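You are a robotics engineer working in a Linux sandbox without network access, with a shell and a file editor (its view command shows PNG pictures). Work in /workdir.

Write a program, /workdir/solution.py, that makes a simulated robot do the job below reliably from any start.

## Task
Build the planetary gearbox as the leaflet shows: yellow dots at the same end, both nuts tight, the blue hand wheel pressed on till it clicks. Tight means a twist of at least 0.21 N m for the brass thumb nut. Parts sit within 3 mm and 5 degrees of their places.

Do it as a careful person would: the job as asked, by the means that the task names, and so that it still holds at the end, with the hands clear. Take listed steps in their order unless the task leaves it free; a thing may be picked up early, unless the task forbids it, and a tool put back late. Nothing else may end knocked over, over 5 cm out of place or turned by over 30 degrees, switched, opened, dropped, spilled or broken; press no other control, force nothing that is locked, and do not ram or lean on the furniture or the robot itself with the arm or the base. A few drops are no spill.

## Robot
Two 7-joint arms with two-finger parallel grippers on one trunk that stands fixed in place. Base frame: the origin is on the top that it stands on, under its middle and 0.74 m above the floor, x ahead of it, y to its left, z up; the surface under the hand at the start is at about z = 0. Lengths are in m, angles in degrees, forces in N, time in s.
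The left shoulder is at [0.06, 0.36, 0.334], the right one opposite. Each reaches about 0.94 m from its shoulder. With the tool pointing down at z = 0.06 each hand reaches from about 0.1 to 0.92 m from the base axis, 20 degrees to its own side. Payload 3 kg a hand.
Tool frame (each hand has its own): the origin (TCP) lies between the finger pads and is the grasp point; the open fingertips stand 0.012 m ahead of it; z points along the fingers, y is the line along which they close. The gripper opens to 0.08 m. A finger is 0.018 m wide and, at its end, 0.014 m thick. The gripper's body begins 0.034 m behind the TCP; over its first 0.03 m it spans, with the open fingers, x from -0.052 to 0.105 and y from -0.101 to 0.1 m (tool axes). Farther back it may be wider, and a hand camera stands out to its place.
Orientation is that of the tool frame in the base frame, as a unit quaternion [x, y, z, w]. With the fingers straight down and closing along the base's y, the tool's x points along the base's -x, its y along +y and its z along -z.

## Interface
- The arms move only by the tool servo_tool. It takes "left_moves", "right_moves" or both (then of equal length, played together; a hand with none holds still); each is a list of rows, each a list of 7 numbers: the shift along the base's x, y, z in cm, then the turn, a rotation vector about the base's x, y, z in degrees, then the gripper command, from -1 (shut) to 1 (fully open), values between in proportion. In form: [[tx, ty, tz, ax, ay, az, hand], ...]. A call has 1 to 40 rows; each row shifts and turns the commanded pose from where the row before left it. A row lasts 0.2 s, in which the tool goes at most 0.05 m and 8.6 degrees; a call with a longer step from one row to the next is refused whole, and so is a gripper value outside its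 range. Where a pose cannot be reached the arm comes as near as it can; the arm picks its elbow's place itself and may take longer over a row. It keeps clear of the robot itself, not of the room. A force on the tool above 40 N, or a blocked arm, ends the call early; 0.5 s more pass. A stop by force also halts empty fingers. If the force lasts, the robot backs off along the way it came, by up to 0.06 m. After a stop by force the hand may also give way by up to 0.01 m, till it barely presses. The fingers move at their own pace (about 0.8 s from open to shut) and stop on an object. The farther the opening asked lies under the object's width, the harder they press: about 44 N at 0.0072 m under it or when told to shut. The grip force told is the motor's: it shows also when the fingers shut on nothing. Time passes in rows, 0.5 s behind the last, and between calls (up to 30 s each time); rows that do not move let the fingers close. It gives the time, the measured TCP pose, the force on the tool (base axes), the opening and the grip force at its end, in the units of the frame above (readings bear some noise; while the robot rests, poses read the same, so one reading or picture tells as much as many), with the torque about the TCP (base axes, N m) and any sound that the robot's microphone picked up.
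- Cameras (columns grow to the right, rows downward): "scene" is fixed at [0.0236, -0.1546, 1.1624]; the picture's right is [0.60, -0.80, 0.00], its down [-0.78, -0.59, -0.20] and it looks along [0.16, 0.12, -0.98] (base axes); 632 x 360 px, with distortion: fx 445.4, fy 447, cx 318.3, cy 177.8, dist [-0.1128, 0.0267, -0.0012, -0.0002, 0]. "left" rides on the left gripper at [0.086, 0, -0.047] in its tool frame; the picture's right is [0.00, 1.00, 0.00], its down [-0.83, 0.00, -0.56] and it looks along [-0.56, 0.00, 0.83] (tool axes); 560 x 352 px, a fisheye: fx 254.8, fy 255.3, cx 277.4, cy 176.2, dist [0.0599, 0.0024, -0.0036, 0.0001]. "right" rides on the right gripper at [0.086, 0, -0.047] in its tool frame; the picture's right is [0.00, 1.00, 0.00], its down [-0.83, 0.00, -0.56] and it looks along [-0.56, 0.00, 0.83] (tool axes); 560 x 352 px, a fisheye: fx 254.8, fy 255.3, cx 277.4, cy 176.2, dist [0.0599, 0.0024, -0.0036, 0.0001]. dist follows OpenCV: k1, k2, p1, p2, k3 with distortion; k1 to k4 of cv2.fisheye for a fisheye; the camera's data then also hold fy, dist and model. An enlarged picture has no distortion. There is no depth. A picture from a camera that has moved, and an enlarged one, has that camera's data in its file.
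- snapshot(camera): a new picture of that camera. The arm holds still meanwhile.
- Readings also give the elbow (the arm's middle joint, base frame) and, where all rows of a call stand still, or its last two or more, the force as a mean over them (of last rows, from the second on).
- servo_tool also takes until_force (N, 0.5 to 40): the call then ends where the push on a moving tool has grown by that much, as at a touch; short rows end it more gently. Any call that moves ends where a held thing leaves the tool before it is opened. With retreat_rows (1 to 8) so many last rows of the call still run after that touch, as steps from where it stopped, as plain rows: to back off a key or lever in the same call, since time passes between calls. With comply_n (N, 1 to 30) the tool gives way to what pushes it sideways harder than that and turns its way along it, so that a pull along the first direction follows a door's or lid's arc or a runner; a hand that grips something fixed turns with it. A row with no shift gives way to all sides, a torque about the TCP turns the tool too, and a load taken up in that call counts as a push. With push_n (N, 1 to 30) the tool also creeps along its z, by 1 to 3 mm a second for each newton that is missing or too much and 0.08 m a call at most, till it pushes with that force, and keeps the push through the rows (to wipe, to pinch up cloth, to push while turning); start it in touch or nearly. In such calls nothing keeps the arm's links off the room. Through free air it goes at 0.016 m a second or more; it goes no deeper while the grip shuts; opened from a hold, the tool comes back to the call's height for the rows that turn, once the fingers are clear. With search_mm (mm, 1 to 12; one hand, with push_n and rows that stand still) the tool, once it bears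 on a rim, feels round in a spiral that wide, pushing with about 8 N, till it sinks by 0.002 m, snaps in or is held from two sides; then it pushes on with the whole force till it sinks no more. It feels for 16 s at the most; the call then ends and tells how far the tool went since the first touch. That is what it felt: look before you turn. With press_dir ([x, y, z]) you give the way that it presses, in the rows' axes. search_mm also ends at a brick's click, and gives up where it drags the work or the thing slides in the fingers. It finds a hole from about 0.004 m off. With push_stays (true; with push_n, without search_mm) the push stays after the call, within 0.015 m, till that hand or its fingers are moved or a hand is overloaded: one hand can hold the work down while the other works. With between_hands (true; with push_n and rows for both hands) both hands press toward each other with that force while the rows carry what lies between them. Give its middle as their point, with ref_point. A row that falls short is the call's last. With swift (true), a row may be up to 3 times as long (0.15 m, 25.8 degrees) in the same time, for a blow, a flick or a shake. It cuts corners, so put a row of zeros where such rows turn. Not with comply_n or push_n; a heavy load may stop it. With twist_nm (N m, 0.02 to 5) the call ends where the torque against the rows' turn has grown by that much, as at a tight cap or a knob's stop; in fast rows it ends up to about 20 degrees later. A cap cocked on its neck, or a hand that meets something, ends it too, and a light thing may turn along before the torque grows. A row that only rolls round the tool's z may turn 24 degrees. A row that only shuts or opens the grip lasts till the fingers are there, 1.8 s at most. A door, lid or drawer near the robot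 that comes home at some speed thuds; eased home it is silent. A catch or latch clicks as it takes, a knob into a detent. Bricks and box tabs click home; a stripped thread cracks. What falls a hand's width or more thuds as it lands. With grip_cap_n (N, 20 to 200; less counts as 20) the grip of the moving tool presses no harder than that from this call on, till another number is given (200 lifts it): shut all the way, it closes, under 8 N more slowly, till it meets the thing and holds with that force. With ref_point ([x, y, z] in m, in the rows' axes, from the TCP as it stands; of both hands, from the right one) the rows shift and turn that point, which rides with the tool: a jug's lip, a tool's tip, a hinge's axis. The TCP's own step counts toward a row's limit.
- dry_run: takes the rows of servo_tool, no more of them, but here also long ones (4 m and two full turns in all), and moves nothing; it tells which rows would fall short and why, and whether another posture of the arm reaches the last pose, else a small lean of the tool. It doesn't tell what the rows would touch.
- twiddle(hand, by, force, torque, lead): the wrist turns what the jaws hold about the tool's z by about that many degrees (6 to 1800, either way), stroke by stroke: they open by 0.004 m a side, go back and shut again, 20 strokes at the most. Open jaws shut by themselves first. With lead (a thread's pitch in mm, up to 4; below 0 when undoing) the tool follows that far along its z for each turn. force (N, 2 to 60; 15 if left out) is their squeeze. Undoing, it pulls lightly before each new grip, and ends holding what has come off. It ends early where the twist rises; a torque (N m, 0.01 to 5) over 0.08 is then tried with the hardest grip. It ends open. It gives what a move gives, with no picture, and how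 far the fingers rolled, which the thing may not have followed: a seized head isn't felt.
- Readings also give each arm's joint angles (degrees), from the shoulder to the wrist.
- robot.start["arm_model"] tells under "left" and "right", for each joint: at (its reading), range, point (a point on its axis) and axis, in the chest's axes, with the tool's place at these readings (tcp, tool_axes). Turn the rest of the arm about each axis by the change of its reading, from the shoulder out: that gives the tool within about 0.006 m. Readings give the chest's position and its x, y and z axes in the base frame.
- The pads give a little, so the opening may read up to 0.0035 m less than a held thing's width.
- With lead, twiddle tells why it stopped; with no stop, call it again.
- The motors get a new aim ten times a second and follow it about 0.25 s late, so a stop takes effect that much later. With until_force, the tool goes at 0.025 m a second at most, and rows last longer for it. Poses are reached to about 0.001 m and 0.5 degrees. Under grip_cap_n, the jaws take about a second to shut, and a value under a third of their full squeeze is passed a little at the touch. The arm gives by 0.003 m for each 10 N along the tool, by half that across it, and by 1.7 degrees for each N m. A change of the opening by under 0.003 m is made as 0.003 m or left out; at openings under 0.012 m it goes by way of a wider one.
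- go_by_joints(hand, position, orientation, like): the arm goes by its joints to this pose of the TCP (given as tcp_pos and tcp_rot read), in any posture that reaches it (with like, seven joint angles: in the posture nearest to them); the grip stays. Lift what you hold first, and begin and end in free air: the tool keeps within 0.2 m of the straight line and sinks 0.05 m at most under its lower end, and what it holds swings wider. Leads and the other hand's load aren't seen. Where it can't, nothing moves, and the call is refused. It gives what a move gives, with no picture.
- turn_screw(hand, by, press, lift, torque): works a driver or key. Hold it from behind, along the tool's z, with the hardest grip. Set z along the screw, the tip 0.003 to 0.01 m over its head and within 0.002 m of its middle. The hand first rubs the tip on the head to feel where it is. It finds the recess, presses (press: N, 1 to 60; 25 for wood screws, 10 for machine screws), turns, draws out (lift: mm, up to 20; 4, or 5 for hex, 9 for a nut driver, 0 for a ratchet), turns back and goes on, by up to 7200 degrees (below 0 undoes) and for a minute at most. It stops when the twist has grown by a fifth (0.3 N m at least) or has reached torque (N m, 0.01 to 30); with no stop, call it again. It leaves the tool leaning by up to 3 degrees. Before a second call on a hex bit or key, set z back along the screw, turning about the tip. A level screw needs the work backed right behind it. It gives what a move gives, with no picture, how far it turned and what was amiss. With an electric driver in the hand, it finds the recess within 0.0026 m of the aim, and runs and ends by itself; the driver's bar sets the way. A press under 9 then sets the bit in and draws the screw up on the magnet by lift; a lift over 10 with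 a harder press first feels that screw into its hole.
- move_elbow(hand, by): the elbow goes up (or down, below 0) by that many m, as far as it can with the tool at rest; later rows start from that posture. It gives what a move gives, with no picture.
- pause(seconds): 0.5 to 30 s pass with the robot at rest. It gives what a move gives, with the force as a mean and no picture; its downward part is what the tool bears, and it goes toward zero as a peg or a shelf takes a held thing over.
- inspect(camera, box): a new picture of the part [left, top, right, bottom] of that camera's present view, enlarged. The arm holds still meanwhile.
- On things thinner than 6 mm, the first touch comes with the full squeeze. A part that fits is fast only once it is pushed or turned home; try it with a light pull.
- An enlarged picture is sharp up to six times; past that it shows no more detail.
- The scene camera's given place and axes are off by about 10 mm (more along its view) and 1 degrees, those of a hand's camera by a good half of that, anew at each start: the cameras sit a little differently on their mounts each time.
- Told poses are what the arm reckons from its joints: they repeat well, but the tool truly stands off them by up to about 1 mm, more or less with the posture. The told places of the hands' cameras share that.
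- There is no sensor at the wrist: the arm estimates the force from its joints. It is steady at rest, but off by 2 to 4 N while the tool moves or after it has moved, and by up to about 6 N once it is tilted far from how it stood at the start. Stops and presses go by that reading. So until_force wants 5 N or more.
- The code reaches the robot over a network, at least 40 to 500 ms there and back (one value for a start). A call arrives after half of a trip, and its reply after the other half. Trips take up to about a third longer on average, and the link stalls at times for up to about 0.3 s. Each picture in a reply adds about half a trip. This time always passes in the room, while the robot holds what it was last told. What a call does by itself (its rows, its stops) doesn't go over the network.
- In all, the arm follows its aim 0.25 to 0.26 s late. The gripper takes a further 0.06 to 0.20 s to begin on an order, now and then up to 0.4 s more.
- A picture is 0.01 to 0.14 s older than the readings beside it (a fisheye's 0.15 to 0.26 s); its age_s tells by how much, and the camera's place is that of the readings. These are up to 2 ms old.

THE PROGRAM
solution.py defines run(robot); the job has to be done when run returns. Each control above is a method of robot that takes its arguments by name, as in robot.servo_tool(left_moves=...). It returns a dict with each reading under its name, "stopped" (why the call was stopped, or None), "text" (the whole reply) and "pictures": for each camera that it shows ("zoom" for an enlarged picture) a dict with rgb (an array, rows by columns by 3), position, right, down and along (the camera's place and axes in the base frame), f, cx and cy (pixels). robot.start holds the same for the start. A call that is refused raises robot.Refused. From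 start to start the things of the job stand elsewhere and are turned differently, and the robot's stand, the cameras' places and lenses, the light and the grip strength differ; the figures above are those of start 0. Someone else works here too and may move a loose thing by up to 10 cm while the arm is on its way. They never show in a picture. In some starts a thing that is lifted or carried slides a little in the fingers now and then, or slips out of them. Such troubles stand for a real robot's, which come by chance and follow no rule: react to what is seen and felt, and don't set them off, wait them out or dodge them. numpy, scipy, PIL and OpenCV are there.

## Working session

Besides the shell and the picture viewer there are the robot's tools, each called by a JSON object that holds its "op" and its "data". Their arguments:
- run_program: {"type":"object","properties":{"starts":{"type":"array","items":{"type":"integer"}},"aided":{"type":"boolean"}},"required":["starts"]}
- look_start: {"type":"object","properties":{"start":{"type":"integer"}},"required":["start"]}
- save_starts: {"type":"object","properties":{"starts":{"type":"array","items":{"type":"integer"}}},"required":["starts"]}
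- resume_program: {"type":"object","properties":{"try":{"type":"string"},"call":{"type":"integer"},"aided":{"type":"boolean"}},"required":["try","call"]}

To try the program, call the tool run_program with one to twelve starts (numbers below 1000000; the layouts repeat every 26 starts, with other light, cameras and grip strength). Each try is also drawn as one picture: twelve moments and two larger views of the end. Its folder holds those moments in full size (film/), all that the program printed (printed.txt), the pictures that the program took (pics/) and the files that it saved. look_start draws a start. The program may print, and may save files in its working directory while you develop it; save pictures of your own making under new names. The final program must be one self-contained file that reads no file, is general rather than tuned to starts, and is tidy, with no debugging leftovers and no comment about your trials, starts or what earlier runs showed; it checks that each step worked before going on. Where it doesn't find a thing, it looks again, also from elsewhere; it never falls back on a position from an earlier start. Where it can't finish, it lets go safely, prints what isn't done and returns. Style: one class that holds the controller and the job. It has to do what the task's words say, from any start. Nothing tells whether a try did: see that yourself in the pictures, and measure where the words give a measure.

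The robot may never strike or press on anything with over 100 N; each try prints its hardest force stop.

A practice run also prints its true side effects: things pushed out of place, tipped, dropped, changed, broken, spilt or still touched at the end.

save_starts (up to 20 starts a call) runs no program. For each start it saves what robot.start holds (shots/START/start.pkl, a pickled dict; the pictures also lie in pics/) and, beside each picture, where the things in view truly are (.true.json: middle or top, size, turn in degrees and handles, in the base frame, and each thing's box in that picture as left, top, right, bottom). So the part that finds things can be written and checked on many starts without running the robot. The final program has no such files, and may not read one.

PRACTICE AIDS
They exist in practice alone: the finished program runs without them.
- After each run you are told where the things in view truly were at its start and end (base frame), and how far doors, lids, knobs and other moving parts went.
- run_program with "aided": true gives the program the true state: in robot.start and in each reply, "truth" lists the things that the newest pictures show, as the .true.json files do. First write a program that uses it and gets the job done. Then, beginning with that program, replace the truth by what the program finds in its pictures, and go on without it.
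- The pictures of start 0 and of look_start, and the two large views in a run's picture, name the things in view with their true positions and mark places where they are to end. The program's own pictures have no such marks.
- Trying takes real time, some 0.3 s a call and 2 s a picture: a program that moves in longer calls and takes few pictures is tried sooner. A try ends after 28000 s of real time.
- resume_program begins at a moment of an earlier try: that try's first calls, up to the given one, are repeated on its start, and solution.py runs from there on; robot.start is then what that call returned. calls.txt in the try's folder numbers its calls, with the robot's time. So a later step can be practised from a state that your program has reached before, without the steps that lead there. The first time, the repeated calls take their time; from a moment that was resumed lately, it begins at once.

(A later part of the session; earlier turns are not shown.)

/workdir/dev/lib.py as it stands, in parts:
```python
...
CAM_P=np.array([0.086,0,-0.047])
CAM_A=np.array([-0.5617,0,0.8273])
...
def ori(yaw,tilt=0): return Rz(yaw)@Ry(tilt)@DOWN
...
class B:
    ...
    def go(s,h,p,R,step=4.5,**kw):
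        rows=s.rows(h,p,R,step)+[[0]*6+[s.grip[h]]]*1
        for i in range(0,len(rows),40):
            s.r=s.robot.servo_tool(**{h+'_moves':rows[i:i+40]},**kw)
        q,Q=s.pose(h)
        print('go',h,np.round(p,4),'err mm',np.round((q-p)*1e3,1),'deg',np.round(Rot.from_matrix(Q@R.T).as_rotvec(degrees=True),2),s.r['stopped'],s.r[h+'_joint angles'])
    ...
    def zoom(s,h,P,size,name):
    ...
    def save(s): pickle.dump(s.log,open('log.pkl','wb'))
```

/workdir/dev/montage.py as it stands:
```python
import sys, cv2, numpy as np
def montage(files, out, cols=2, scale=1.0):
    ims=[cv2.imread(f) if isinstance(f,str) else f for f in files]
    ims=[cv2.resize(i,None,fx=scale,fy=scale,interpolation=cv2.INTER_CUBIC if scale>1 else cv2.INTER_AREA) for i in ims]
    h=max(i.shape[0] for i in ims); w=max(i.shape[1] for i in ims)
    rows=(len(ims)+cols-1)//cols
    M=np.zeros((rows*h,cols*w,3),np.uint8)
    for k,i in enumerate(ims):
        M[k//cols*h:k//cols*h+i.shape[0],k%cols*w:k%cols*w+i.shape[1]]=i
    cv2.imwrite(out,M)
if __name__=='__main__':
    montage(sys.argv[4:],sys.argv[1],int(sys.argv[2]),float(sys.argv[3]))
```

```bash
cd /workdir; head -17 runs/007_start0/printed.txt; cat > solution.py <<'E'
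import sys; sys.path.insert(0,'/workdir/dev')
from lib import *
def run(robot):
    b=B(robot)
    b.go('left',[0.4,0.3,0.37],ori(0))
    P=np.array([0.40,-0.2,0.3])
    b.go('right',P,ori(0))
    R=ori(-90,-56)
    C=P+[0,0,0.04]
    b.go('left',C-R@(CAM_P+CAM_A*0.36),R)
    for k,y in enumerate((0,45,90,135,180)):
        b.go('right',P,ori(y))
        b.zoom('left',C,.3,f'grip{k}')
    b.go('right',P,ori(90))
    R2=ori(90,-88)
    b.go('right',P+[0,0.0,0.04],R2)
    b.zoom('left',C,.3,'grip5')
    b.save()
    robot.snapshot(camera='right'); robot.snapshot(camera='scene')
    b.go('right',[.4,-.3,.3],ori(0))
    b.go('left',[0.4,0.2,0.3],ori(-150,-30)); robot.snapshot(camera='left')
    b.go('left',[0.25,0.2,0.25],ori(-130,-30)); robot.snapshot(camera='left')
    b.go('right',[.35,-.4,.3],ori(-45,-20));robot.snapshot(camera='right')
    b.go('right',[.35,-.4,.3],ori(0,0))
    b.go('left',[0.25,0.2,0.25],ori(-90,0))
    print(robot.dry_run(right_moves=[[-28,-14,-28,0,0,0,1]])['text'])
    print(robot.dry_run(left_moves=[[-5,-55,-22,0,0,0,1]]))
E
```

```text
[0, 0, 0] 0.8 [0.3527, -0.4715, 0.2899] [0.0, 1.0, 0.0, 0.0] [0.0, -0.1, 0.0]
[0, 0, 0] 1.5 [0.3527, -0.4715, 0.2899] [0.0, 1.0, 0.0, 0.0] [0.0, 0.0, 0.0]
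[0.05, 0, 0] 2.2 [0.3527, -0.4715, 0.2899] [0.0, 1.0, 0.0, 0.0] [0.0, 0.0, 0.0]
[0.05, 0, 0] 3.0 [0.3536, -0.4717, 0.29] [0.0, 1.0, 0.0, 0.0] [0.0, 0.4, 0.1]
[0.05, 0, 0] 3.8 [0.3535, -0.4717, 0.29] [0.0, 1.0, 0.0, 0.0] [0.0, 0.3, 0.2]
[0.05, 0, 0] 4.5 [0.3544, -0.4711, 0.29] [0.0, 1.0, 0.0, 0.0] [-0.4, 0.4, 0.2]
[-0.05, 0, 0] 5.3 [0.3543, -0.4712, 0.29] [0.0, 1.0, 0.0, 0.0] [-0.3, 0.5, 0.2]
[-0.05, 0, 0] 6.0 [0.3536, -0.4716, 0.2901] [0.0, 1.0, 0.0, 0.0] [-0.1, 0.7, 0.8]
[-0.05, 0, 0] 6.8 [0.3537, -0.4715, 0.2901] [0.0, 1.0, 0.0, 0.0] [0.0, 0.7, 0.9]
[0, 0.02, 0] 7.5 [0.3537, -0.4715, 0.2901] [0.0, 1.0, 0.0, 0.0] [0.0, 0.6, 0.8]
[0, 0.02, 0] 8.3 [0.3529, -0.4708, 0.2901] [0.0, 1.0, -0.001, 0.0] [0.9, 0.2, 0.5]
[0, 0.02, 0] 9.0 [0.353, -0.4708, 0.2901] [0.0, 1.0, 0.0, 0.0] [0.9, 0.2, 0.6]
[3, 0, 0] 9.8 [0.383, -0.4709, 0.2901] [0.0, 1.0, 0.0, -0.001] [-1.1, -0.2, 0.7]
[0, 0, 0] 10.5 [0.3833, -0.4709, 0.29] [0.0, 1.0, 0.0, 0.0] [-1.5, -0.1, 0.0]
[0, 0, 0] 11.3 [0.3833, -0.4709, 0.2901] [0.0, 1.0, 0.0, 0.0] [-1.4, -0.1, 0.0]
[-3, 0, 0] 12.0 [0.3535, -0.4714, 0.2903] [0.0, 1.0, -0.001, 0.002] [0.3, -1.4, 1.1]
[0, 0, 0] 12.8 [0.3533, -0.4714, 0.2903] [0.0, 1.0, 0.0, 0.0] [0.5, -1.5, 1.0]
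```

{"op": "run_program", "data": {"starts": [0], "aided": true}}

```text
start 0: the program ran to its end; ended at 39 s after 29 calls; force stops 0; side effects: none; picture: runs/008_start0/film.png
truly, at the start (base frame, m): gearbox base middle [0.322, -0.176, 0.049], turned -95.0 degrees; sun gear middle [0.148, -0.177, 0.01], turned -163.0 degrees; planet gear middle [0.146, -0.106, 0.01], turned 93.0 degrees; planet gear middle [0.082, 0.112, 0.01], turned 41.0 degrees; planet gear middle [0.113, 0.231, 0.01], turned -78.0 degrees; planet gear middle [0.236, 0.016, 0.01], turned 73.0 degrees; planet gear middle [0.205, 0.101, 0.01], turned -20.0 degrees; planet gear middle [0.285, 0.104, 0.01], turned -113.0 degrees; lower ring gear middle [0.429, 0.053, 0.032], turned -1.0 degrees; upper ring gear middle [0.434, -0.533, 0.027], turned 29.0 degrees; pin bridge middle [0.443, -0.113, 0.013], turned -86.0 degrees; bearing bridge middle [0.447, -0.318, 0.004], turned 105.0 degrees; spacer sleeve middle [0.182, -0.552, 0.013], turned -77.0 degrees; spacer sleeve middle [0.361, -0.369, 0.013], turned 50.0 degrees; spacer sleeve middle [0.203, -0.507, 0.013], turned -124.0 degrees; spacer sleeve middle [0.147, -0.253, 0.013], turned -114.0 degrees
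truly, at the end (base frame, m): gearbox base middle [0.322, -0.176, 0.049], turned -95.0 degrees; sun gear middle [0.148, -0.177, 0.01], turned -163.0 degrees; planet gear middle [0.146, -0.106, 0.01], turned 93.0 degrees; planet gear middle [0.082, 0.112, 0.01], turned 41.0 degrees; planet gear middle [0.113, 0.231, 0.01], turned -78.0 degrees; planet gear middle [0.236, 0.016, 0.01], turned 73.0 degrees; planet gear middle [0.205, 0.101, 0.01], turned -20.0 degrees; planet gear middle [0.285, 0.104, 0.01], turned -113.0 degrees; lower ring gear middle [0.429, 0.053, 0.032], turned -1.0 degrees; upper ring gear middle [0.434, -0.533, 0.027], turned 29.0 degrees; pin bridge middle [0.443, -0.113, 0.013], turned -86.0 degrees; bearing bridge middle [0.447, -0.318, 0.004], turned 105.0 degrees; spacer sleeve middle [0.182, -0.552, 0.013], turned -77.0 degrees; spacer sleeve middle [0.361, -0.369, 0.013], turned 50.0 degrees; spacer sleeve middle [0.203, -0.507, 0.013], turned -124.0 degrees; spacer sleeve middle [0.147, -0.253, 0.013], turned -114.0 degrees
ast pose from here)', 'left hand would fall short': 'row 1 (row 1: the arm would meet the other arm; short by 0.17 m and 0.0 degrees; no clear posture reaches the last pose from here)', 'truth': [{'name': 'gearbox base', 'centre': [0.322, -0.176, 0.049], 'size': [0.18, 0.11, 0.098], 'yaw': -95.0, 'tilt': 0, 'foot_top_z': [0.0, 0.099]}, {'name': 'sun gear', 'centre': [0.148, -0.177, 0.01], 'size': [0.027, 0.027, 0.019], 'yaw': -163.0, 'tilt': 0, 'foot_top_z': [0.0, 0.019]}, {'name': 'planet gear', 'centre': [0.146, -0.106, 0.01], 'size': [0.033, 0.033, 0.019], 'yaw': 93.0, 'tilt': 0, 'foot_top_z': [0.0, 0.019]}, {'name': 'planet gear', 'centre': [0.082, 0.112, 0.01], 'size': [0.033, 0.033, 0.019], 'yaw': 41.0, 'tilt':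 0, 'foot_top_z': [0.0, 0.019]}, {'name': 'planet gear', 'centre': [0.113, 0.231, 0.01], 'size': [0.033, 0.033, 0.019], 'yaw': -78.0, 'tilt': 0, 'foot_top_z': [0.0, 0.019]}, {'name': 'planet gear', 'centre': [0.236, 0.016, 0.01], 'size': [0.033, 0.033, 0.019], 'yaw': 73.0, 'tilt': 0, 'foot_top_z': [0.0, 0.019]}, {'name': 'planet gear', 'centre': [0.205, 0.101, 0.01], 'size': [0.033, 0.033, 0.019], 'yaw': -20.0, 'tilt': 0, 'foot_top_z': [0.0, 0.019]}, {'name': 'planet gear', 'centre': [0.285, 0.104, 0.01], 'size': [0.033, 0.033, 0.019], 'yaw': -113.0, 'tilt': 0, 'foot_top_z': [0.0, 0.019]}, {'name': 'lower ring gear', 'centre': [0.429, 0.053, 0.032], 'size': [0.096, 0.097, 0.064], 'yaw': -1.0, 'tilt': 0, 'foot_top_z': [0.0, 0.064]}, {'name': 'upper ring gear', 'centre': [0.434, -0.533, 0.027], 'size': [0.096, 0.097, 0.053], 'yaw': 29.0, 'tilt': 0, 'foot_top_z': [0.0, 0.053]}, {'name': 'pin bridge', 'centre': [0.443, -0.113, 0.013], 'size': [0.155, 0.063, 0.026], 'yaw': -86.0, 'tilt': 0, 'foot_top_z': [0.0, 0.026]}, {'name': 'bearing bridge', 'centre': [0.447, -0.318, 0.004], 'size': [0.155, 0.047, 0.008], 'yaw': 105.0, 'tilt': 0, 'foot_top_z': [0.0, 0.008]}, {'name': 'spacer sleeve', 'centre': [0.182, -0.552, 0.013], 'size': [0.018, 0.017, 0.025], 'yaw': -77.0, 'tilt': 0, 'foot_top_z': [0.0, 0.025]}, {'name': 'spacer sleeve', 'centre': [0.361, -0.369, 0.013], 'size': [0.018, 0.017, 0.025], 'yaw': 50.0, 'tilt': 0, 'foot_top_z': [0.0, 0.025]}, {'name': 'spacer sleeve', 'centre': [0.203, -0.507, 0.013], 'size': [0.018, 0.017, 0.025], 'yaw': -124.0, 'tilt': 0, 'foot_top_z': [0.0, 0.025]}, {'name': 'spacer sleeve', 'centre': [0.147, -0.253, 0.013], 'size': [0.018, 0.017, 0.025], 'yaw': -114.0, 'tilt': 0, 'foot_top_z': [0.0, 0.025]}], 'pictures': {}}
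```

```bash
cd /workdir; R=runs/008_start0; cut -c1-420 $R/printed.txt; ls $R/pics/*png; python3 dev/montage.py dev/m.png 3 1 $R/grip{0,1,2,3,4,5}.png; python3 dev/montage.py dev/m2.png 3 1 $(ls $R/pics/0[1-9]*{left,right,scene}.png)
```

```text
go left [0.4  0.3  0.37] err mm [-0.2  0.1 -0.8] deg [-0.11  0.    0.  ] None [24.3, -39.3, -12.3, 148.7, -8.2, 70.2, 17.5]
go right [ 0.4 -0.2  0.3] err mm [-0.4  0.2  0.3] deg [-0.11  0.    0.11] None [23.4, -28.5, 1.8, 152.0, 0.9, 56.5, 24.4]
go left [0.4    0.0729 0.3839] err mm [ 0.3 -0.2 -0.1] deg [-0.28 -0.03  0.11] None [87.6, -53.8, -56.4, 157.2, 8.0, 23.3, -65.1]
go right [ 0.4 -0.2  0.3] err mm [-0.5  0.2  0.3] deg [0. 0. 0.] None [23.4, -28.5, 1.8, 152.1, 1.0, 56.4, 24.4]
go right [ 0.4 -0.2  0.3] err mm [ 0.5 -0.1  0.2] deg [0.   0.   0.03] None [32.6, -28.5, -7.3, 151.9, -4.2, 56.4, -16.5]
go right [ 0.4 -0.2  0.3] err mm [ 0.4  0.  -0.3] deg [0. 0. 0.] None [40.4, -29.2, -14.8, 151.9, -8.6, 56.8, -57.9]
go right [ 0.4 -0.2  0.3] err mm [-0.4 -0.1 -0.4] deg [-0.04 -0.11  0.08] None [49.5, -30.9, -23.6, 151.8, -14.1, 57.7, -98.5]
go right [ 0.4 -0.2  0.3] err mm [-0.5 -0.1  0. ] deg [-0.   -0.11 -0.34] None [57.6, -33.2, -31.3, 151.5, -19.4, 59.0, -138.8]
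go right [ 0.4 -0.2  0.3] err mm [-0.2 -0.5 -0.2] deg [0.08 0.08 0.16] None [40.8, -29.4, -15.3, 151.9, -8.8, 56.9, -58.0]
go right [ 0.4  -0.2   0.34] err mm [-0.1  0.5  1.4] deg [ 0.22  0.06 -0.06] None [68.7, -69.2, -76.0, 164.3, 36.8, 39.5, -113.7]
go right [ 0.4 -0.3  0.3] err mm [ 0.  -1.  -0.9] deg [0.   0.23 0.11] None [-0.8, -35.1, 10.4, 156.6, 7.0, 58.3, 4.0]
go left [0.4 0.2 0.3] err mm [ 0.4 -0.2  0. ] deg [ 0.08 -0.24 -0.36] None [93.1, -50.4, -69.7, 139.0, -19.1, 78.3, -105.5]
go left [0.25 0.2  0.25] err mm [ 0.4 -0.1 -0.1] deg [ 0.08 -0.14  0.34] None [64.1, -66.1, -53.3, 173.5, -19.4, 63.4, -84.0]
go right [ 0.35 -0.4   0.3 ] err mm [-0.3  0.3 -0.2] deg [ 0.09 -0.22  0.03] None [-31.5, -67.6, 36.2, 173.9, 27.8, 53.4, 20.4]
go right [ 0.35 -0.4   0.3 ] err mm [ 0.8  0.2 -0.3] deg [-0.34  0.11  0.  ] None [-27.3, -49.0, 19.4, 163.6, 15.7, 64.6, -21.1]
go left [0.25 0.2  0.25] err mm [-0.4 -0.2  0.6] deg [-0.08 -0.08 -0.16] None [81.2, -71.1, -46.0, 172.5, -44.6, 76.2, -14.5]
right hand would fall short: row 1 (row 1: joint 2, 4 at its end (1 is at the shoulder); short by 0.313 m and 0.0 degrees; no clear posture reaches the last pose from here; it does with the tool turned by [15.0, 0.0, 0.0] degrees about the base axes)
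{'stopped': None, 'text': 'left hand would fall short: row 1 (row 1: the arm would meet the other arm; short by 0.17 m and 0.0 degrees; no clear posture reaches the last pose from here)', 'left hand would fall short': 'row 1 (row 1: the arm would meet the other arm; short by 0.17 m and 0.0 degrees; no clear posture reaches the last pose from here)', 'truth': [{'name': 'gearbox base', 'centre': [0.322, -0.176, 0.049],
runs/008_start0/pics/000_left.png
runs/008_start0/pics/000_right.png
runs/008_start0/pics/000_scene.png
runs/008_start0/pics/006_zoom.png
runs/008_start0/pics/008_zoom.png
runs/008_start0/pics/011_zoom.png
runs/008_start0/pics/013_zoom.png
runs/008_start0/pics/015_zoom.png
runs/008_start0/pics/019_zoom.png
runs/008_start0/pics/020_right.png
runs/008_start0/pics/021_scene.png
runs/008_start0/pics/025_left.png
runs/008_start0/pics/027_left.png
runs/008_start0/pics/029_right.png
```

View /workdir/dev/m.png

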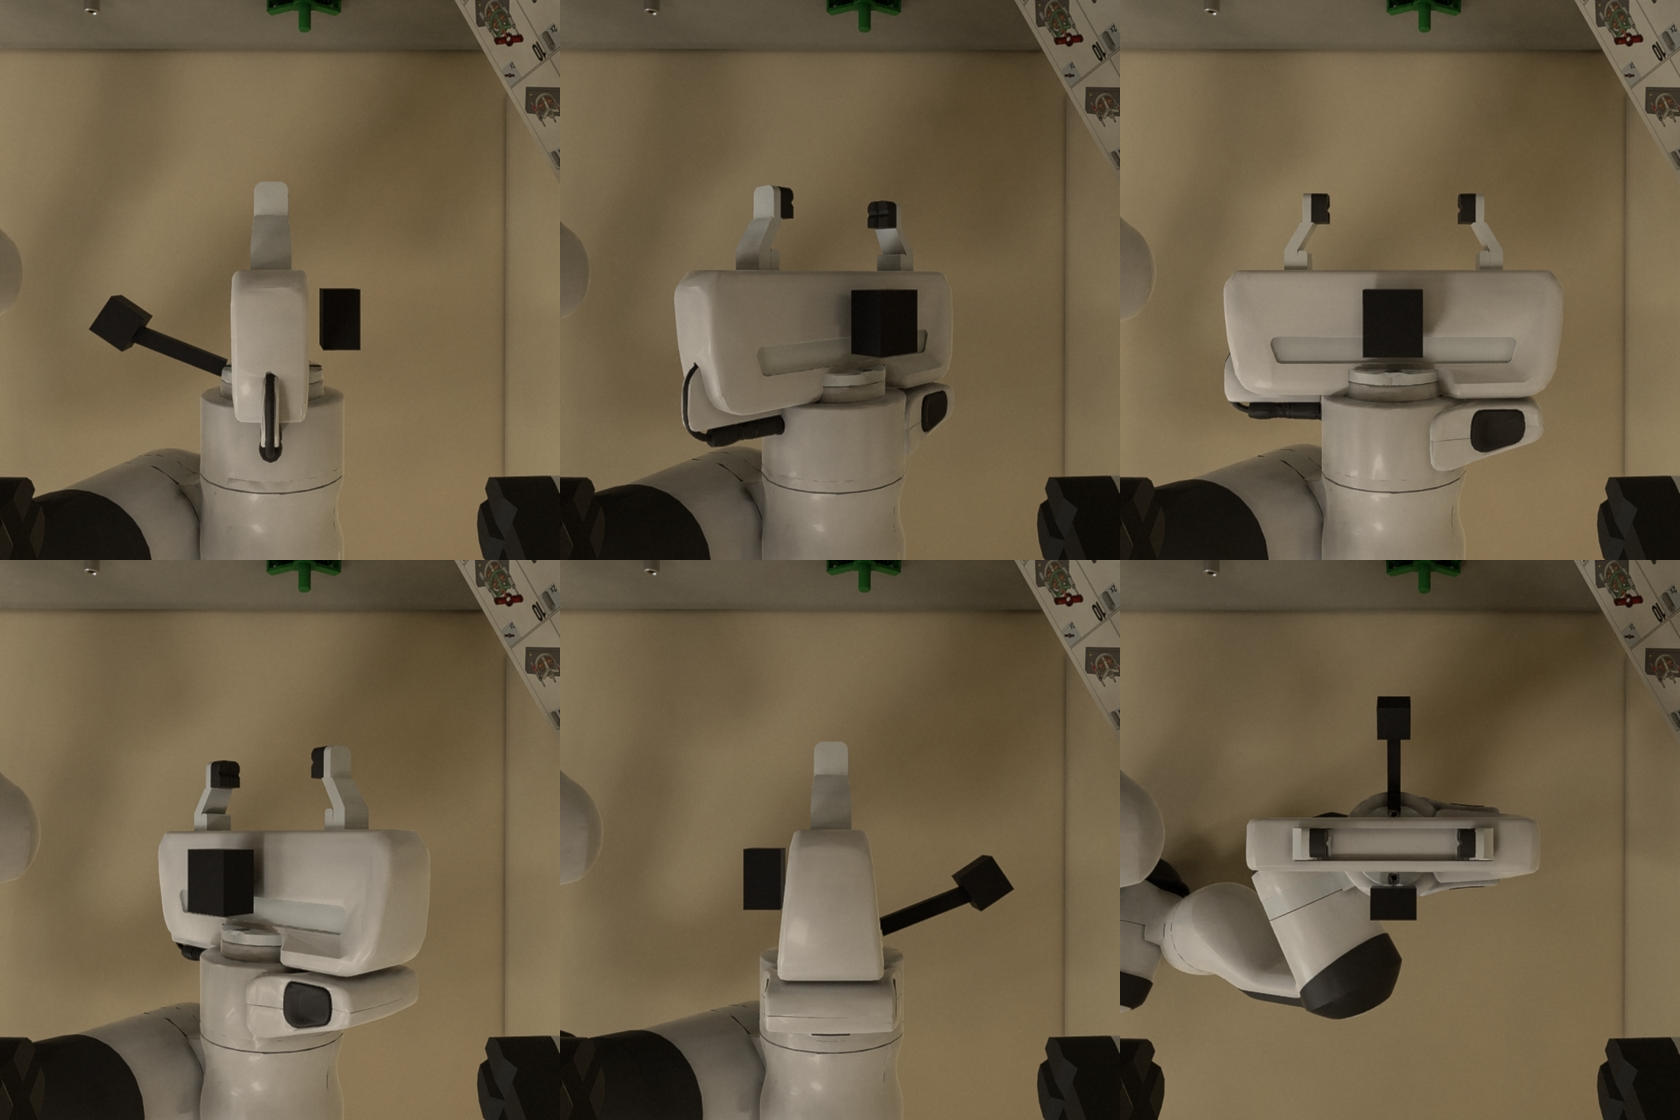

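View /workdir/dev/m2.png

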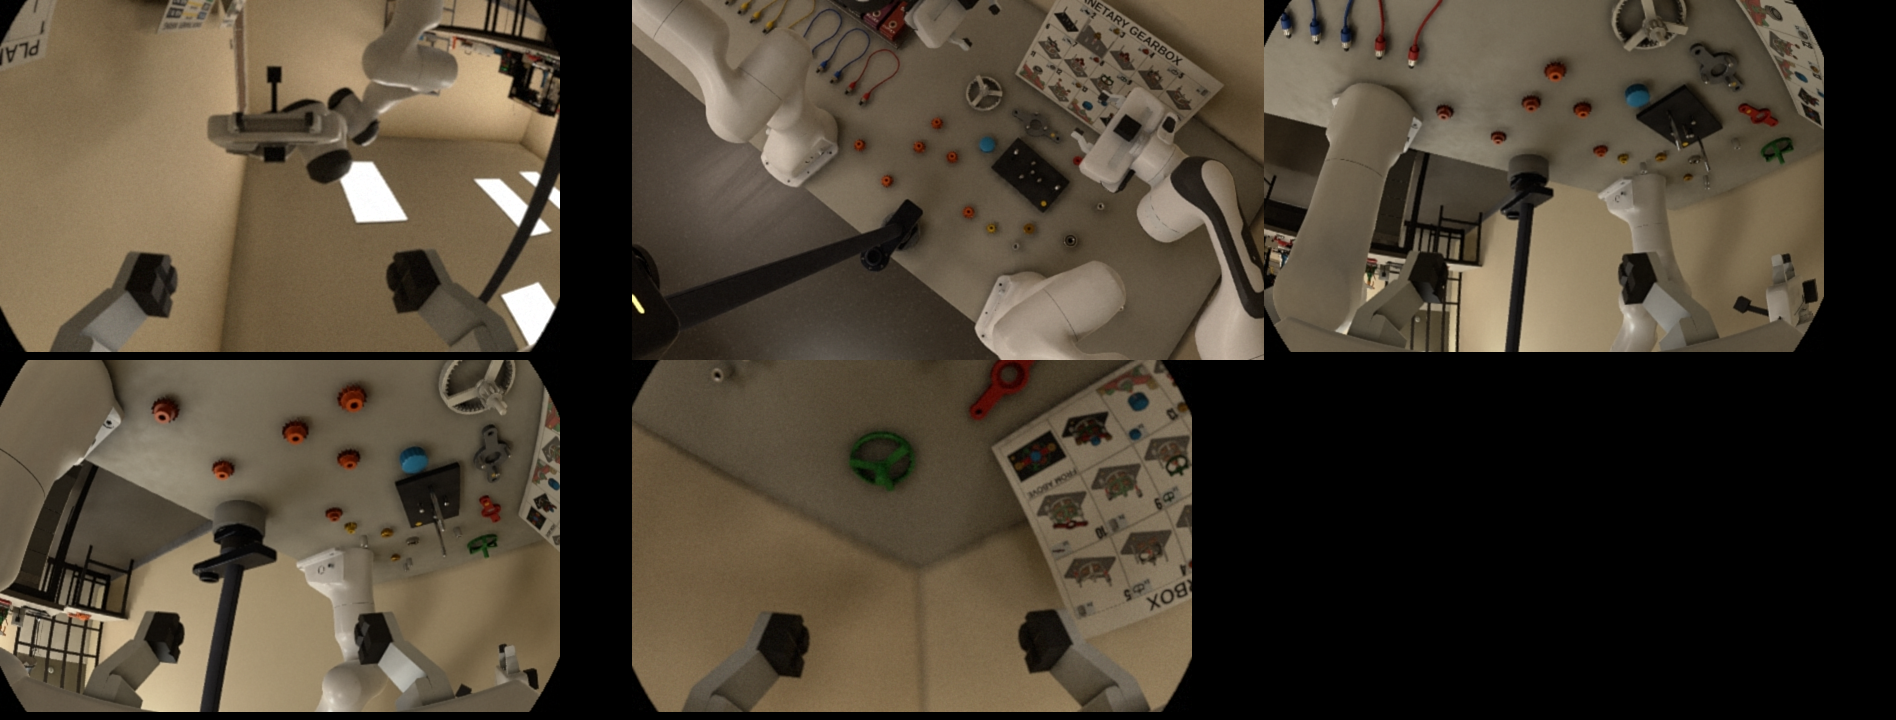

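```bash
cd /workdir
python3 - <<'E'
import pickle,numpy as np
from scipy.spatial.transform import Rotation as Rot
for s in range(6):
    d=pickle.load(open(f'shots/{s}/start.pkl','rb'))
    for h in('left','right'):
        p=d['pictures'][h];R=Rot.from_quat(d[h+'_tcp_rot']).as_matrix()
        print(s,h,(R.T@(p['position']-d[h+'_tcp_pos'])).round(4),(R.T@p['along']).round(4),(R.T@p['right']).round(4),p['f'],p['fy'],p['cx'],p['cy'],p['dist'])
E
cat > dev/ba0.py <<'E'
import pickle,numpy as np,cv2
from scipy.optimize import least_squares
from scipy.spatial.transform import Rotation as Rot
L={e['name']:e for e in pickle.load(open('runs/006_start0/log.pkl','rb'))}
# hand picked: dot, centre pin, pinA(dot side), pinB, pinC, postA(dot), postB, corners c0(dot), c1, c2, c3
obs={'base0':dict(dot=(117.5,165),pc=(278,281),pa=(219,261),pb=(313,222.5),pd=(301,307),qa=(82,356),qb=(449,376)),
'base1':dict(dot=(138,185),pc=(280.5,266.5),pa=(223,262.5),pb=(312,220),pd=(304.5,319),qa=(70,245),qb=(467,277),c0=(111,147),c1=(461,176.5),c2=(445,386),c3=(95,361)),
'base2':dict(dot=(281.5,70),pc=(278,280),pa=(252,217),pb=(335,268),pd=(245.5,302),qa=(180,207),qb=(341,457),c2=(260,391),c1=(432,333)),
'base3':dict(dot=(439,169),pc=(280,281.5),pa=(314.5,222),pb=(303,307),pd=(221,260.5),qa=(417.5,226),qb=(197,460),c1=(269,395)),
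'basez0':dict(pc=(275.5,291),pa=(102.5,232),pb=(378.5,119),pd=(343,367)),
'basez1':dict(pc=(279.5,233),pa=(105,221.5),pb=(376,93),pd=(352,391)),}
def proj(e,c,P):
    p=e['pic'];A=np.c_[p['right'],p['down'],p['along']]
    X=(P-p['position'])@A
    X=Rot.from_rotvec(c[3:]).apply(X-c[:3])
    return np.array([p['cx']+p['f']*X[0]/X[2],p['cy']+p['f']*X[1]/X[2]])
def pts(g):
    x,y,a,zp,zc,za,zq,r,d,dx,dy=g
    c,s=np.cos(a),np.sin(a)
    D=dict(dot=(dx,dy,zp),pc=(0,0,zc),pa=(r,0,za),pb=(-r/2,-r*.866,za),pd=(-r/2,r*.866,za),qa=(d,0,zq),qb=(-d,0,zq),c0=(.09,-.055,zp),c1=(-.09,-.055,zp),c2=(-.09,.055,zp),c3=(.09,.055,zp))
    return {k:np.array([x+c*v[0]-s*v[1],y+s*v[0]+c*v[1],v[2]]) for k,v in D.items()}
def res(v):
    P=pts(v[6:]);return np.concatenate([proj(L[n],v[:6],P[k])-np.array(u) for n,o in obs.items() for k,u in o.items()])
v0=np.r_[np.zeros(6),.322,-.176,np.radians(-95),.012,.04,.03,.099,.027,.065,.075,-.037]
s=least_squares(res,v0,loss='soft_l1');print(s.x[:3]*1e3,np.degrees(s.x[3:6]),s.x[6:].round(5),np.degrees(s.x[8]));print(res(s.x).round(1))
E
python3 dev/ba0.py
```

```text
0 left [ 0.0866 -0.0009 -0.0476] [-0.5617  0.0009  0.8273] [ 1.3e-03  1.0e+00 -2.0e-04] 254.8 255.3 277.4 176.2 [ 0.0599  0.0024 -0.0036  0.0001]
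0 right [ 0.0864 -0.0009 -0.0474] [-5.618e-01  3.000e-04  8.273e-01] [1.4e-03 1.0e+00 8.0e-04] 254.8 255.3 277.4 176.2 [ 0.0599  0.0024 -0.0036  0.0001]
1 left [ 0.0845 -0.0002 -0.0476] [-0.5616  0.0017  0.8274] [ 7.0e-04  1.0e+00 -1.6e-03] 254.8 255.3 277.4 176.2 [ 0.0599  0.0024 -0.0036  0.0001]
1 right [ 0.0845 -0.0001 -0.0474] [-0.562   0.0013  0.8271] [-0.      1.     -0.0016] 254.8 255.3 277.4 176.2 [ 0.0599  0.0024 -0.0036  0.0001]
2 left [ 0.0872 -0.0001 -0.0477] [-5.640e-01 -3.000e-04  8.258e-01] [-1.2e-03  1.0e+00 -5.0e-04] 254.8 255.3 277.4 176.2 [ 0.0599  0.0024 -0.0036  0.0001]
2 right [ 0.0867 -0.0002 -0.0474] [-5.619e-01  3.000e-04  8.272e-01] [7.e-04 1.e+00 1.e-04] 254.8 255.3 277.4 176.2 [ 0.0599  0.0024 -0.0036  0.0001]
3 left [ 0.0845 -0.0001 -0.0474] [-0.5606  0.001   0.8281] [-0.001   1.     -0.0018] 254.8 255.3 277.4 176.2 [ 0.0599  0.0024 -0.0036  0.0001]
3 right [ 0.0849  0.0003 -0.0475] [-5.601e-01  1.000e-04  8.285e-01] [-0.0019  1.     -0.0014] 254.8 255.3 277.4 176.2 [ 0.0599  0.0024 -0.0036  0.0001]
4 left [ 0.0869 -0.0005 -0.0478] [-5.636e-01  4.000e-04  8.260e-01] [ 3.e-04  1.e+00 -2.e-04] 254.8 255.3 277.4 176.2 [ 0.0599  0.0024 -0.0036  0.0001]
4 right [ 0.0866 -0.0003 -0.0473] [-0.5636  0.001   0.8261] [ 9.e-04  1.e+00 -6.e-04] 254.8 255.3 277.4 176.2 [ 0.0599  0.0024 -0.0036  0.0001]
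5 left [ 0.0862  0.0013 -0.0477] [-5.616e-01  3.000e-04  8.274e-01] [9.e-04 1.e+00 4.e-04] 254.8 255.3 277.4 176.2 [ 0.0599  0.0024 -0.0036  0.0001]
5 right [ 0.0866  0.0009 -0.047 ] [-5.611e-01 -5.000e-04  8.278e-01] [-4.e-04  1.e+00  3.e-04] 254.8 255.3 277.4 176.2 [ 0.0599  0.0024 -0.0036  0.0001]
[-4.12384547  5.45305669  8.3829357 ] [ 0.36906695 -1.04113004  0.25248787] [ 0.32188 -0.17777 -1.64523  0.01336  0.04461  0.03137  0.09718  0.02734
  0.06911  0.07473 -0.03655] -94.2645267821334
[ 1.6  0.1  0.1  1.5  0.4  1.3  0.1  1.6  0.1  1.1  6.2 -2.7 13.7 -0.9
  1.5 -0.9 -0.1 -1.  -0.2 -0.9  0.4 -1.   0.1 -1.2  8.8  0.8 15.9  0.9
  1.3 -1.4  0.  -1.7 -0.9  0.3  0.7 -0.7 -0.7 -0.2 -0.9  0.6 -1.1  0.7
 -0.6  0.8 -0.5  0.8  1.6  1.6  3.5 10.3 -3.1  2.1  0.9  1.3  0.8 -2.2
  1.1 -0.8  1.2 -0.1  1.3 -0.5  1.   0.6 -5.5 -1.4 -6.4  1.5  1.1 -0.5
 -0.8 -0.2 -0.7 -0.8 -0.8 -0.2 -0.6 -0.9 -0.6  0.6 -0.1  0.3 -0.3 -0.
  0.1  0.4]
```

```bash
cd /workdir; python3 - <<'E'
import re
s=open('dev/ba0.py').read()
s=s.replace("x,y,a,zp,zc,za,zq,r,d,dx,dy=g","x,y,a,zp,zc,za,zq,r,d,dx,dy,d2,ox=g").replace("qb=(-d,0,zq)","qb=(-d2,0,zq)").replace(".075,-.037]",".075,-.037,.065,0]")
s=s.replace("c0=(.09,","c0=(ox+.09,").replace("c1=(-.09","c1=(ox-.09").replace("c2=(-.09","c2=(ox-.09").replace("c3=(.09","c3=(ox+.09")
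open('dev/ba0.py','w').write(s)
E
python3 dev/ba0.py
```

```text
[-3.62684726  4.90264632  8.70049755] [ 0.44420052 -0.9816956  -0.53079335] [ 3.21660e-01 -1.77420e-01 -1.65847e+00  1.32200e-02  4.44100e-02
  3.11900e-02  9.84800e-02  2.73100e-02  7.10100e-02  7.49400e-02
 -3.66300e-02  6.29900e-02  2.80000e-04] -95.02306232262761
[ 0.6 -0.2  0.4  1.3  0.5  1.2  0.3  1.4  0.2  0.8  0.4  0.6  0.1  0.5
  1.  -1.1 -0.1 -0.9 -0.1 -0.8  0.5 -0.9  0.2 -1.2  1.1  0.5  0.1 -0.2
  0.7 -1.5 -0.2 -1.9 -1.2  0.3  0.2 -0.7 -0.6 -0.1 -0.7  1.2 -0.9  1.4
 -0.6  1.2 -0.5  1.4 -0.5  0.1 -0.3  5.6 -3.6  2.2  0.2  0.9  0.1 -1.6
  0.6  0.2  0.5  0.9  0.5  0.3  0.4  1.7  0.4 -2.1  0.5 -1.8  0.4 -0.1
  0.2 -0.7 -0.5 -0.8 -0.2 -0.9 -0.5 -1.7 -0.5  0.8  0.1  0.5 -0.2  0.1
  0.3  0.4]
```

```bash
cd /workdir; cat > dev/meas.py <<'E'
import pickle,numpy as np,cv2,sys
from scipy.optimize import least_squares
from scipy.spatial.transform import Rotation as Rot
def cam(p,c):
    A=np.c_[p['right'],p['down'],p['along']]
    return p['position']+A@c[:3], A@Rot.from_rotvec(c[3:]).as_matrix().T
def proj(p,c,P):
    o,A=cam(p,c); X=(P-o)@A
    return np.c_[p['cx']+p['f']*X[:,0]/X[:,2],p['cy']+p['f']*X[:,1]/X[:,2]]
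def rect(p,c,ctr,z,yaw,size,res):
    nx,ny=int(size[0]/res),int(size[1]/res)
    u,v=np.meshgrid((np.arange(nx)-nx/2)*res,-(np.arange(ny)-ny/2)*res)
    cs,sn=np.cos(yaw),np.sin(yaw)
    P=np.c_[(ctr[0]+cs*u-sn*v).ravel(),(ctr[1]+sn*u+cs*v).ravel(),np.full(u.size,z)]
    m=proj(p,c,P).reshape(ny,nx,2).astype(np.float32)
    return cv2.remap(p['rgb'],m[...,0],m[...,1],cv2.INTER_CUBIC)
def edges(p,uv,n,W):
    s=np.arange(-W-2,W+2.01,.5); t=np.c_[-n[:,1],n[:,0]]
    im=p['rgb'].astype(np.float32); pr=0
    for k in(-2,-1,0,1,2):
        m=(uv[:,None]+s[None,:,None]*n[:,None]+k*t[:,None]).astype(np.float32)
        pr=pr+cv2.remap(im,m[...,0],m[...,1],cv2.INTER_LINEAR,borderMode=cv2.BORDER_REPLICATE)/5
    g=np.linalg.norm(pr[:,3:]-pr[:,:-3],axis=2); s=(s[3:]+s[:-3])/2
    pk=(g[:,1:-1]>=g[:,:-2])&(g[:,1:-1]>g[:,2:])
    i=np.argmax(pk*g[:,1:-1]*np.exp(-s[1:-1]**2/(2*(W*.7)**2)),1)+1; r=np.arange(len(uv))
    a,b,c=g[r,i-1],g[r,i],g[r,i+1]
    d=s[i]+.25*(a-c)/np.minimum(a-2*b+c,-1e-6)
    ok=(uv>3).all(1)&(uv<np.array(im.shape[1::-1])-4).all(1)&pk[r,i-1]
    return d,np.minimum(b/15,1)*ok
def circ(x,y,z,r,n=24,a0=0,a1=360):
    a=np.radians(a0+(np.arange(n)+.5)/n*(a1-a0))
    return np.c_[x+r*np.cos(a),y+r*np.sin(a),np.full(n,z),-np.sin(a),np.cos(a),0*a]
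def seg(a,b,n=20):
    a,b=np.array(a,float),np.array(b,float);t=(np.arange(n)+.5)/n
    return np.c_[a+t[:,None]*(b-a),np.tile((b-a)/np.linalg.norm(b-a),(n,1))]
def place(M,x,y,z,yaw):
    R=Rot.from_euler('z',yaw).as_matrix();return np.c_[M[:,:3]@R.T+[x,y,z],M[:,3:]@R.T]
def fit(pics,model,v,prior,Ws=(5,3,2,1.5),draw=None):
    # model(v,k)->(camcorr, M)
    for W in Ws:
        obs=[]
        for k,p in enumerate(pics):
            c,M=model(v,k);uv=proj(p,c,M[:,:3]);t=proj(p,c,M[:,:3]+1e-4*M[:,3:])-uv;t/=np.linalg.norm(t,axis=1)[:,None]
            n=np.c_[t[:,1],-t[:,0]];d,w=edges(p,uv,n,W);obs.append((uv+d[:,None]*n,n,w))
        def res(v):
            o=[]
            for k,p in enumerate(pics):
                c,M=model(v,k);q,n,w=obs[k];o.append(w*((proj(p,c,M[:,:3])-q)*n).sum(1))
            e=np.concatenate(o);s=W/4
            return np.r_[np.sign(e)*np.sqrt(np.log1p((e/s)**2))*s,prior(v)]
        v=least_squares(res,v,x_scale=1e-3).x
    e=res(v);print('rms',np.sqrt(np.mean(e**2)),'med',np.median(abs(e)))
    return v
def overlay(p,c,M,scale=2):
    im=cv2.resize(np.clip(p['rgb'][...,::-1]*1.6,0,255).astype(np.uint8),None,fx=scale,fy=scale,interpolation=cv2.INTER_CUBIC)
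    for u in (proj(p,c,M[:,:3])+.5)*scale-.5: cv2.circle(im,(int(u[0]*16),int(u[1]*16)),14,(255,255,0),-1,cv2.LINE_AA,4)
    return im
E
cat > dev/ba1.py <<'E'
import sys;sys.path.insert(0,'dev')
from meas import *
from montage import montage
L={e['name']:e for e in pickle.load(open('runs/006_start0/log.pkl','rb'))}
names=[f'base{k}' for k in range(7)]+[f'basez{k}' for k in range(7)]
pics=[L[n]['pic'] for n in names]
def geo(g):
    zp,zc,za,zq,r,d,d2,dx,dy,rd,rp,rq,bias=g
    hx,hy=.09+bias,.055+bias
    return np.r_[seg((hx,-hy,zp),(hx,hy,zp)),seg((hx,hy,zp),(-hx,hy,zp),30),seg((-hx,hy,zp),(-hx,-hy,zp)),seg((-hx,-hy,zp),(hx,-hy,zp),30),
      circ(dx,dy,zp,rd),circ(0,0,zc,rp),*[circ(r*np.cos(a),r*np.sin(a),za,rp) for a in np.radians([0,120,240])],circ(d,0,zq,rq,12),circ(-d2,0,zq,rq,12)]
g0=np.array([.012,.043,.030,.0985,.0273,.071,.063,.075,-.037,.0063,.004,.003,0])
def model(v,k):
    c=v[:6];b=v[6:10];g=v[10:23];e=v[23+3*(k%7):26+3*(k%7)]
    return c,place(geo(g),b[0]+e[0],b[1]+e[1],e[2]+b[2],b[3])
v=np.r_[-.0036,.0049,.0087,np.radians([.44,-.98,-.53]),.3217,-.1774,0,-1.6585,g0,np.zeros(21)]
v=fit(pics,model,v,lambda v:np.r_[v[23:]/.0005*.5,v[8]/.0005,(v[10:23]-g0)/.003],Ws=(8,5,3,2,2))
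np.set_printoptions(suppress=True,precision=2,linewidth=200)
print(v[:3]*1e3,np.degrees(v[3:6]),v[6:9]*1e3,np.degrees(v[9]));print(v[10:23]*1e3);print(v[23:].reshape(-1,3)*1e3)
np.save('dev/camR0.npy',v[:6])
montage([overlay(pics[k],*model(v,k),scale=1.5) for k in(0,1,4,7)],'dev/m.png',2)
E
time python3 dev/ba1.py
```

```text
rms 0.36168713158642146 med 0.18492325305069712
[-4.22  5.12 12.2 ] [ 0.36 -1.19 -0.1 ] [ 321.46 -177.08    0.02] -94.5797063837073
[ 12.3   43.29  30.25  98.25  26.97  69.89  61.67  74.4  -36.     6.19   4.05   2.99  -0.31]
[[ 0.25 -0.09  0.26]
 [ 0.02 -0.24  0.1 ]
 [-0.14 -0.21 -0.02]
 [ 0.1  -0.17  0.29]
 [-0.05  0.17  0.16]
 [ 0.04 -0.02 -0.06]
 [-0.24  0.56 -0.68]]
real	0m33.615s
user	0m43.139s
sys	0m0.200s
```

View /workdir/dev/m.png

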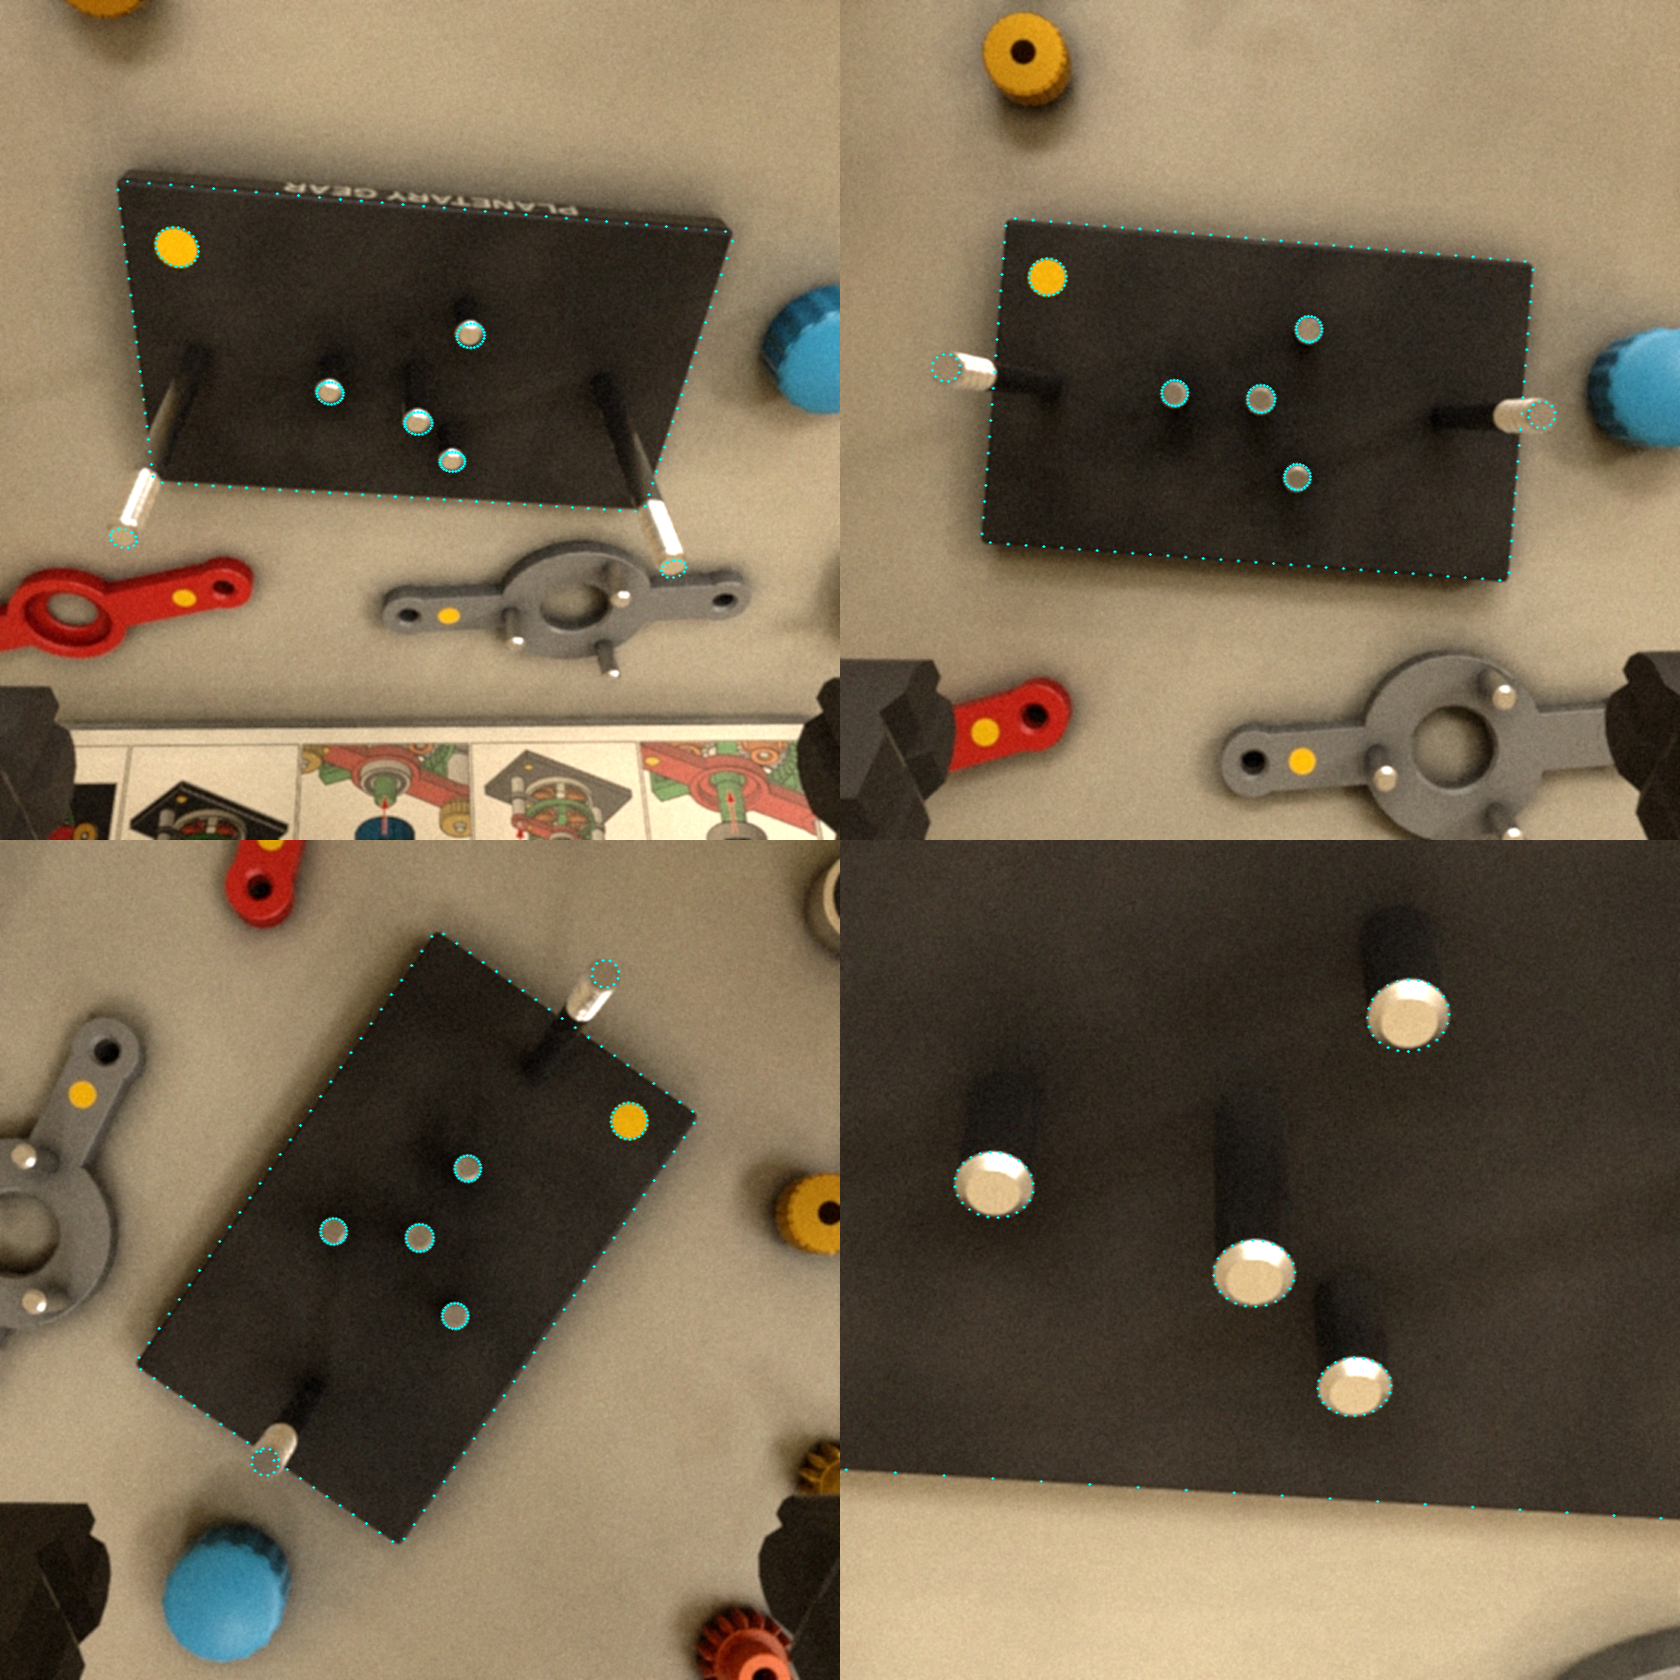

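```bash
cd /workdir
cat > dev/top.py <<'E'
import pickle,numpy as np,cv2,sys
sys.path.insert(0,'dev')
from montage import montage
def pr(p,P):
    X=(P-p['position'])@np.c_[p['right'],p['down'],p['along']]
    x,y=X[...,0]/X[...,2],X[...,1]/X[...,2];k=p['dist'];r2=np.minimum(x*x+y*y,2.5);s=1+k[0]*r2+k[1]*r2**2
    return p['cx']+p['f']*(x*s+2*k[2]*x*y+k[3]*(r2+2*x*x)),p['cy']+p['fy']*(y*s+k[2]*(r2+2*y*y)+2*k[3]*x*y)
ims=[]
for s in range(26):
    p=pickle.load(open(f'shots/{s}/start.pkl','rb'))['pictures']['scene']
    y,x=np.meshgrid(np.arange(.6,-1.,-.004),np.arange(.9,-.15,-.004))
    u,v=pr(p,np.stack([x,y,0*x],-1))
    im=cv2.remap(p['rgb'][...,::-1],u.astype('f'),v.astype('f'),cv2.INTER_LINEAR)
    im=np.clip(im*(130/np.median(im[im>0])),0,255).astype(np.uint8)
    for yy in(-.5,-.6,-.7,-.8,-.9): cv2.line(im,(int((.6-yy)/.004),0),(int((.6-yy)/.004),262),(0,255,0) if yy==-.7 else (255,255,0),1)
    for xx in(.5,.7): cv2.line(im,(0,int((.9-xx)/.004)),(400,int((.9-xx)/.004)),(255,0,255),1)
    cv2.putText(im,str(s),(5,255),0,.8,(0,0,255),2);ims.append(im)
montage(ims[:25],'dev/m.png',5)
E
python3 dev/top.py
```

```text
(no output)
```

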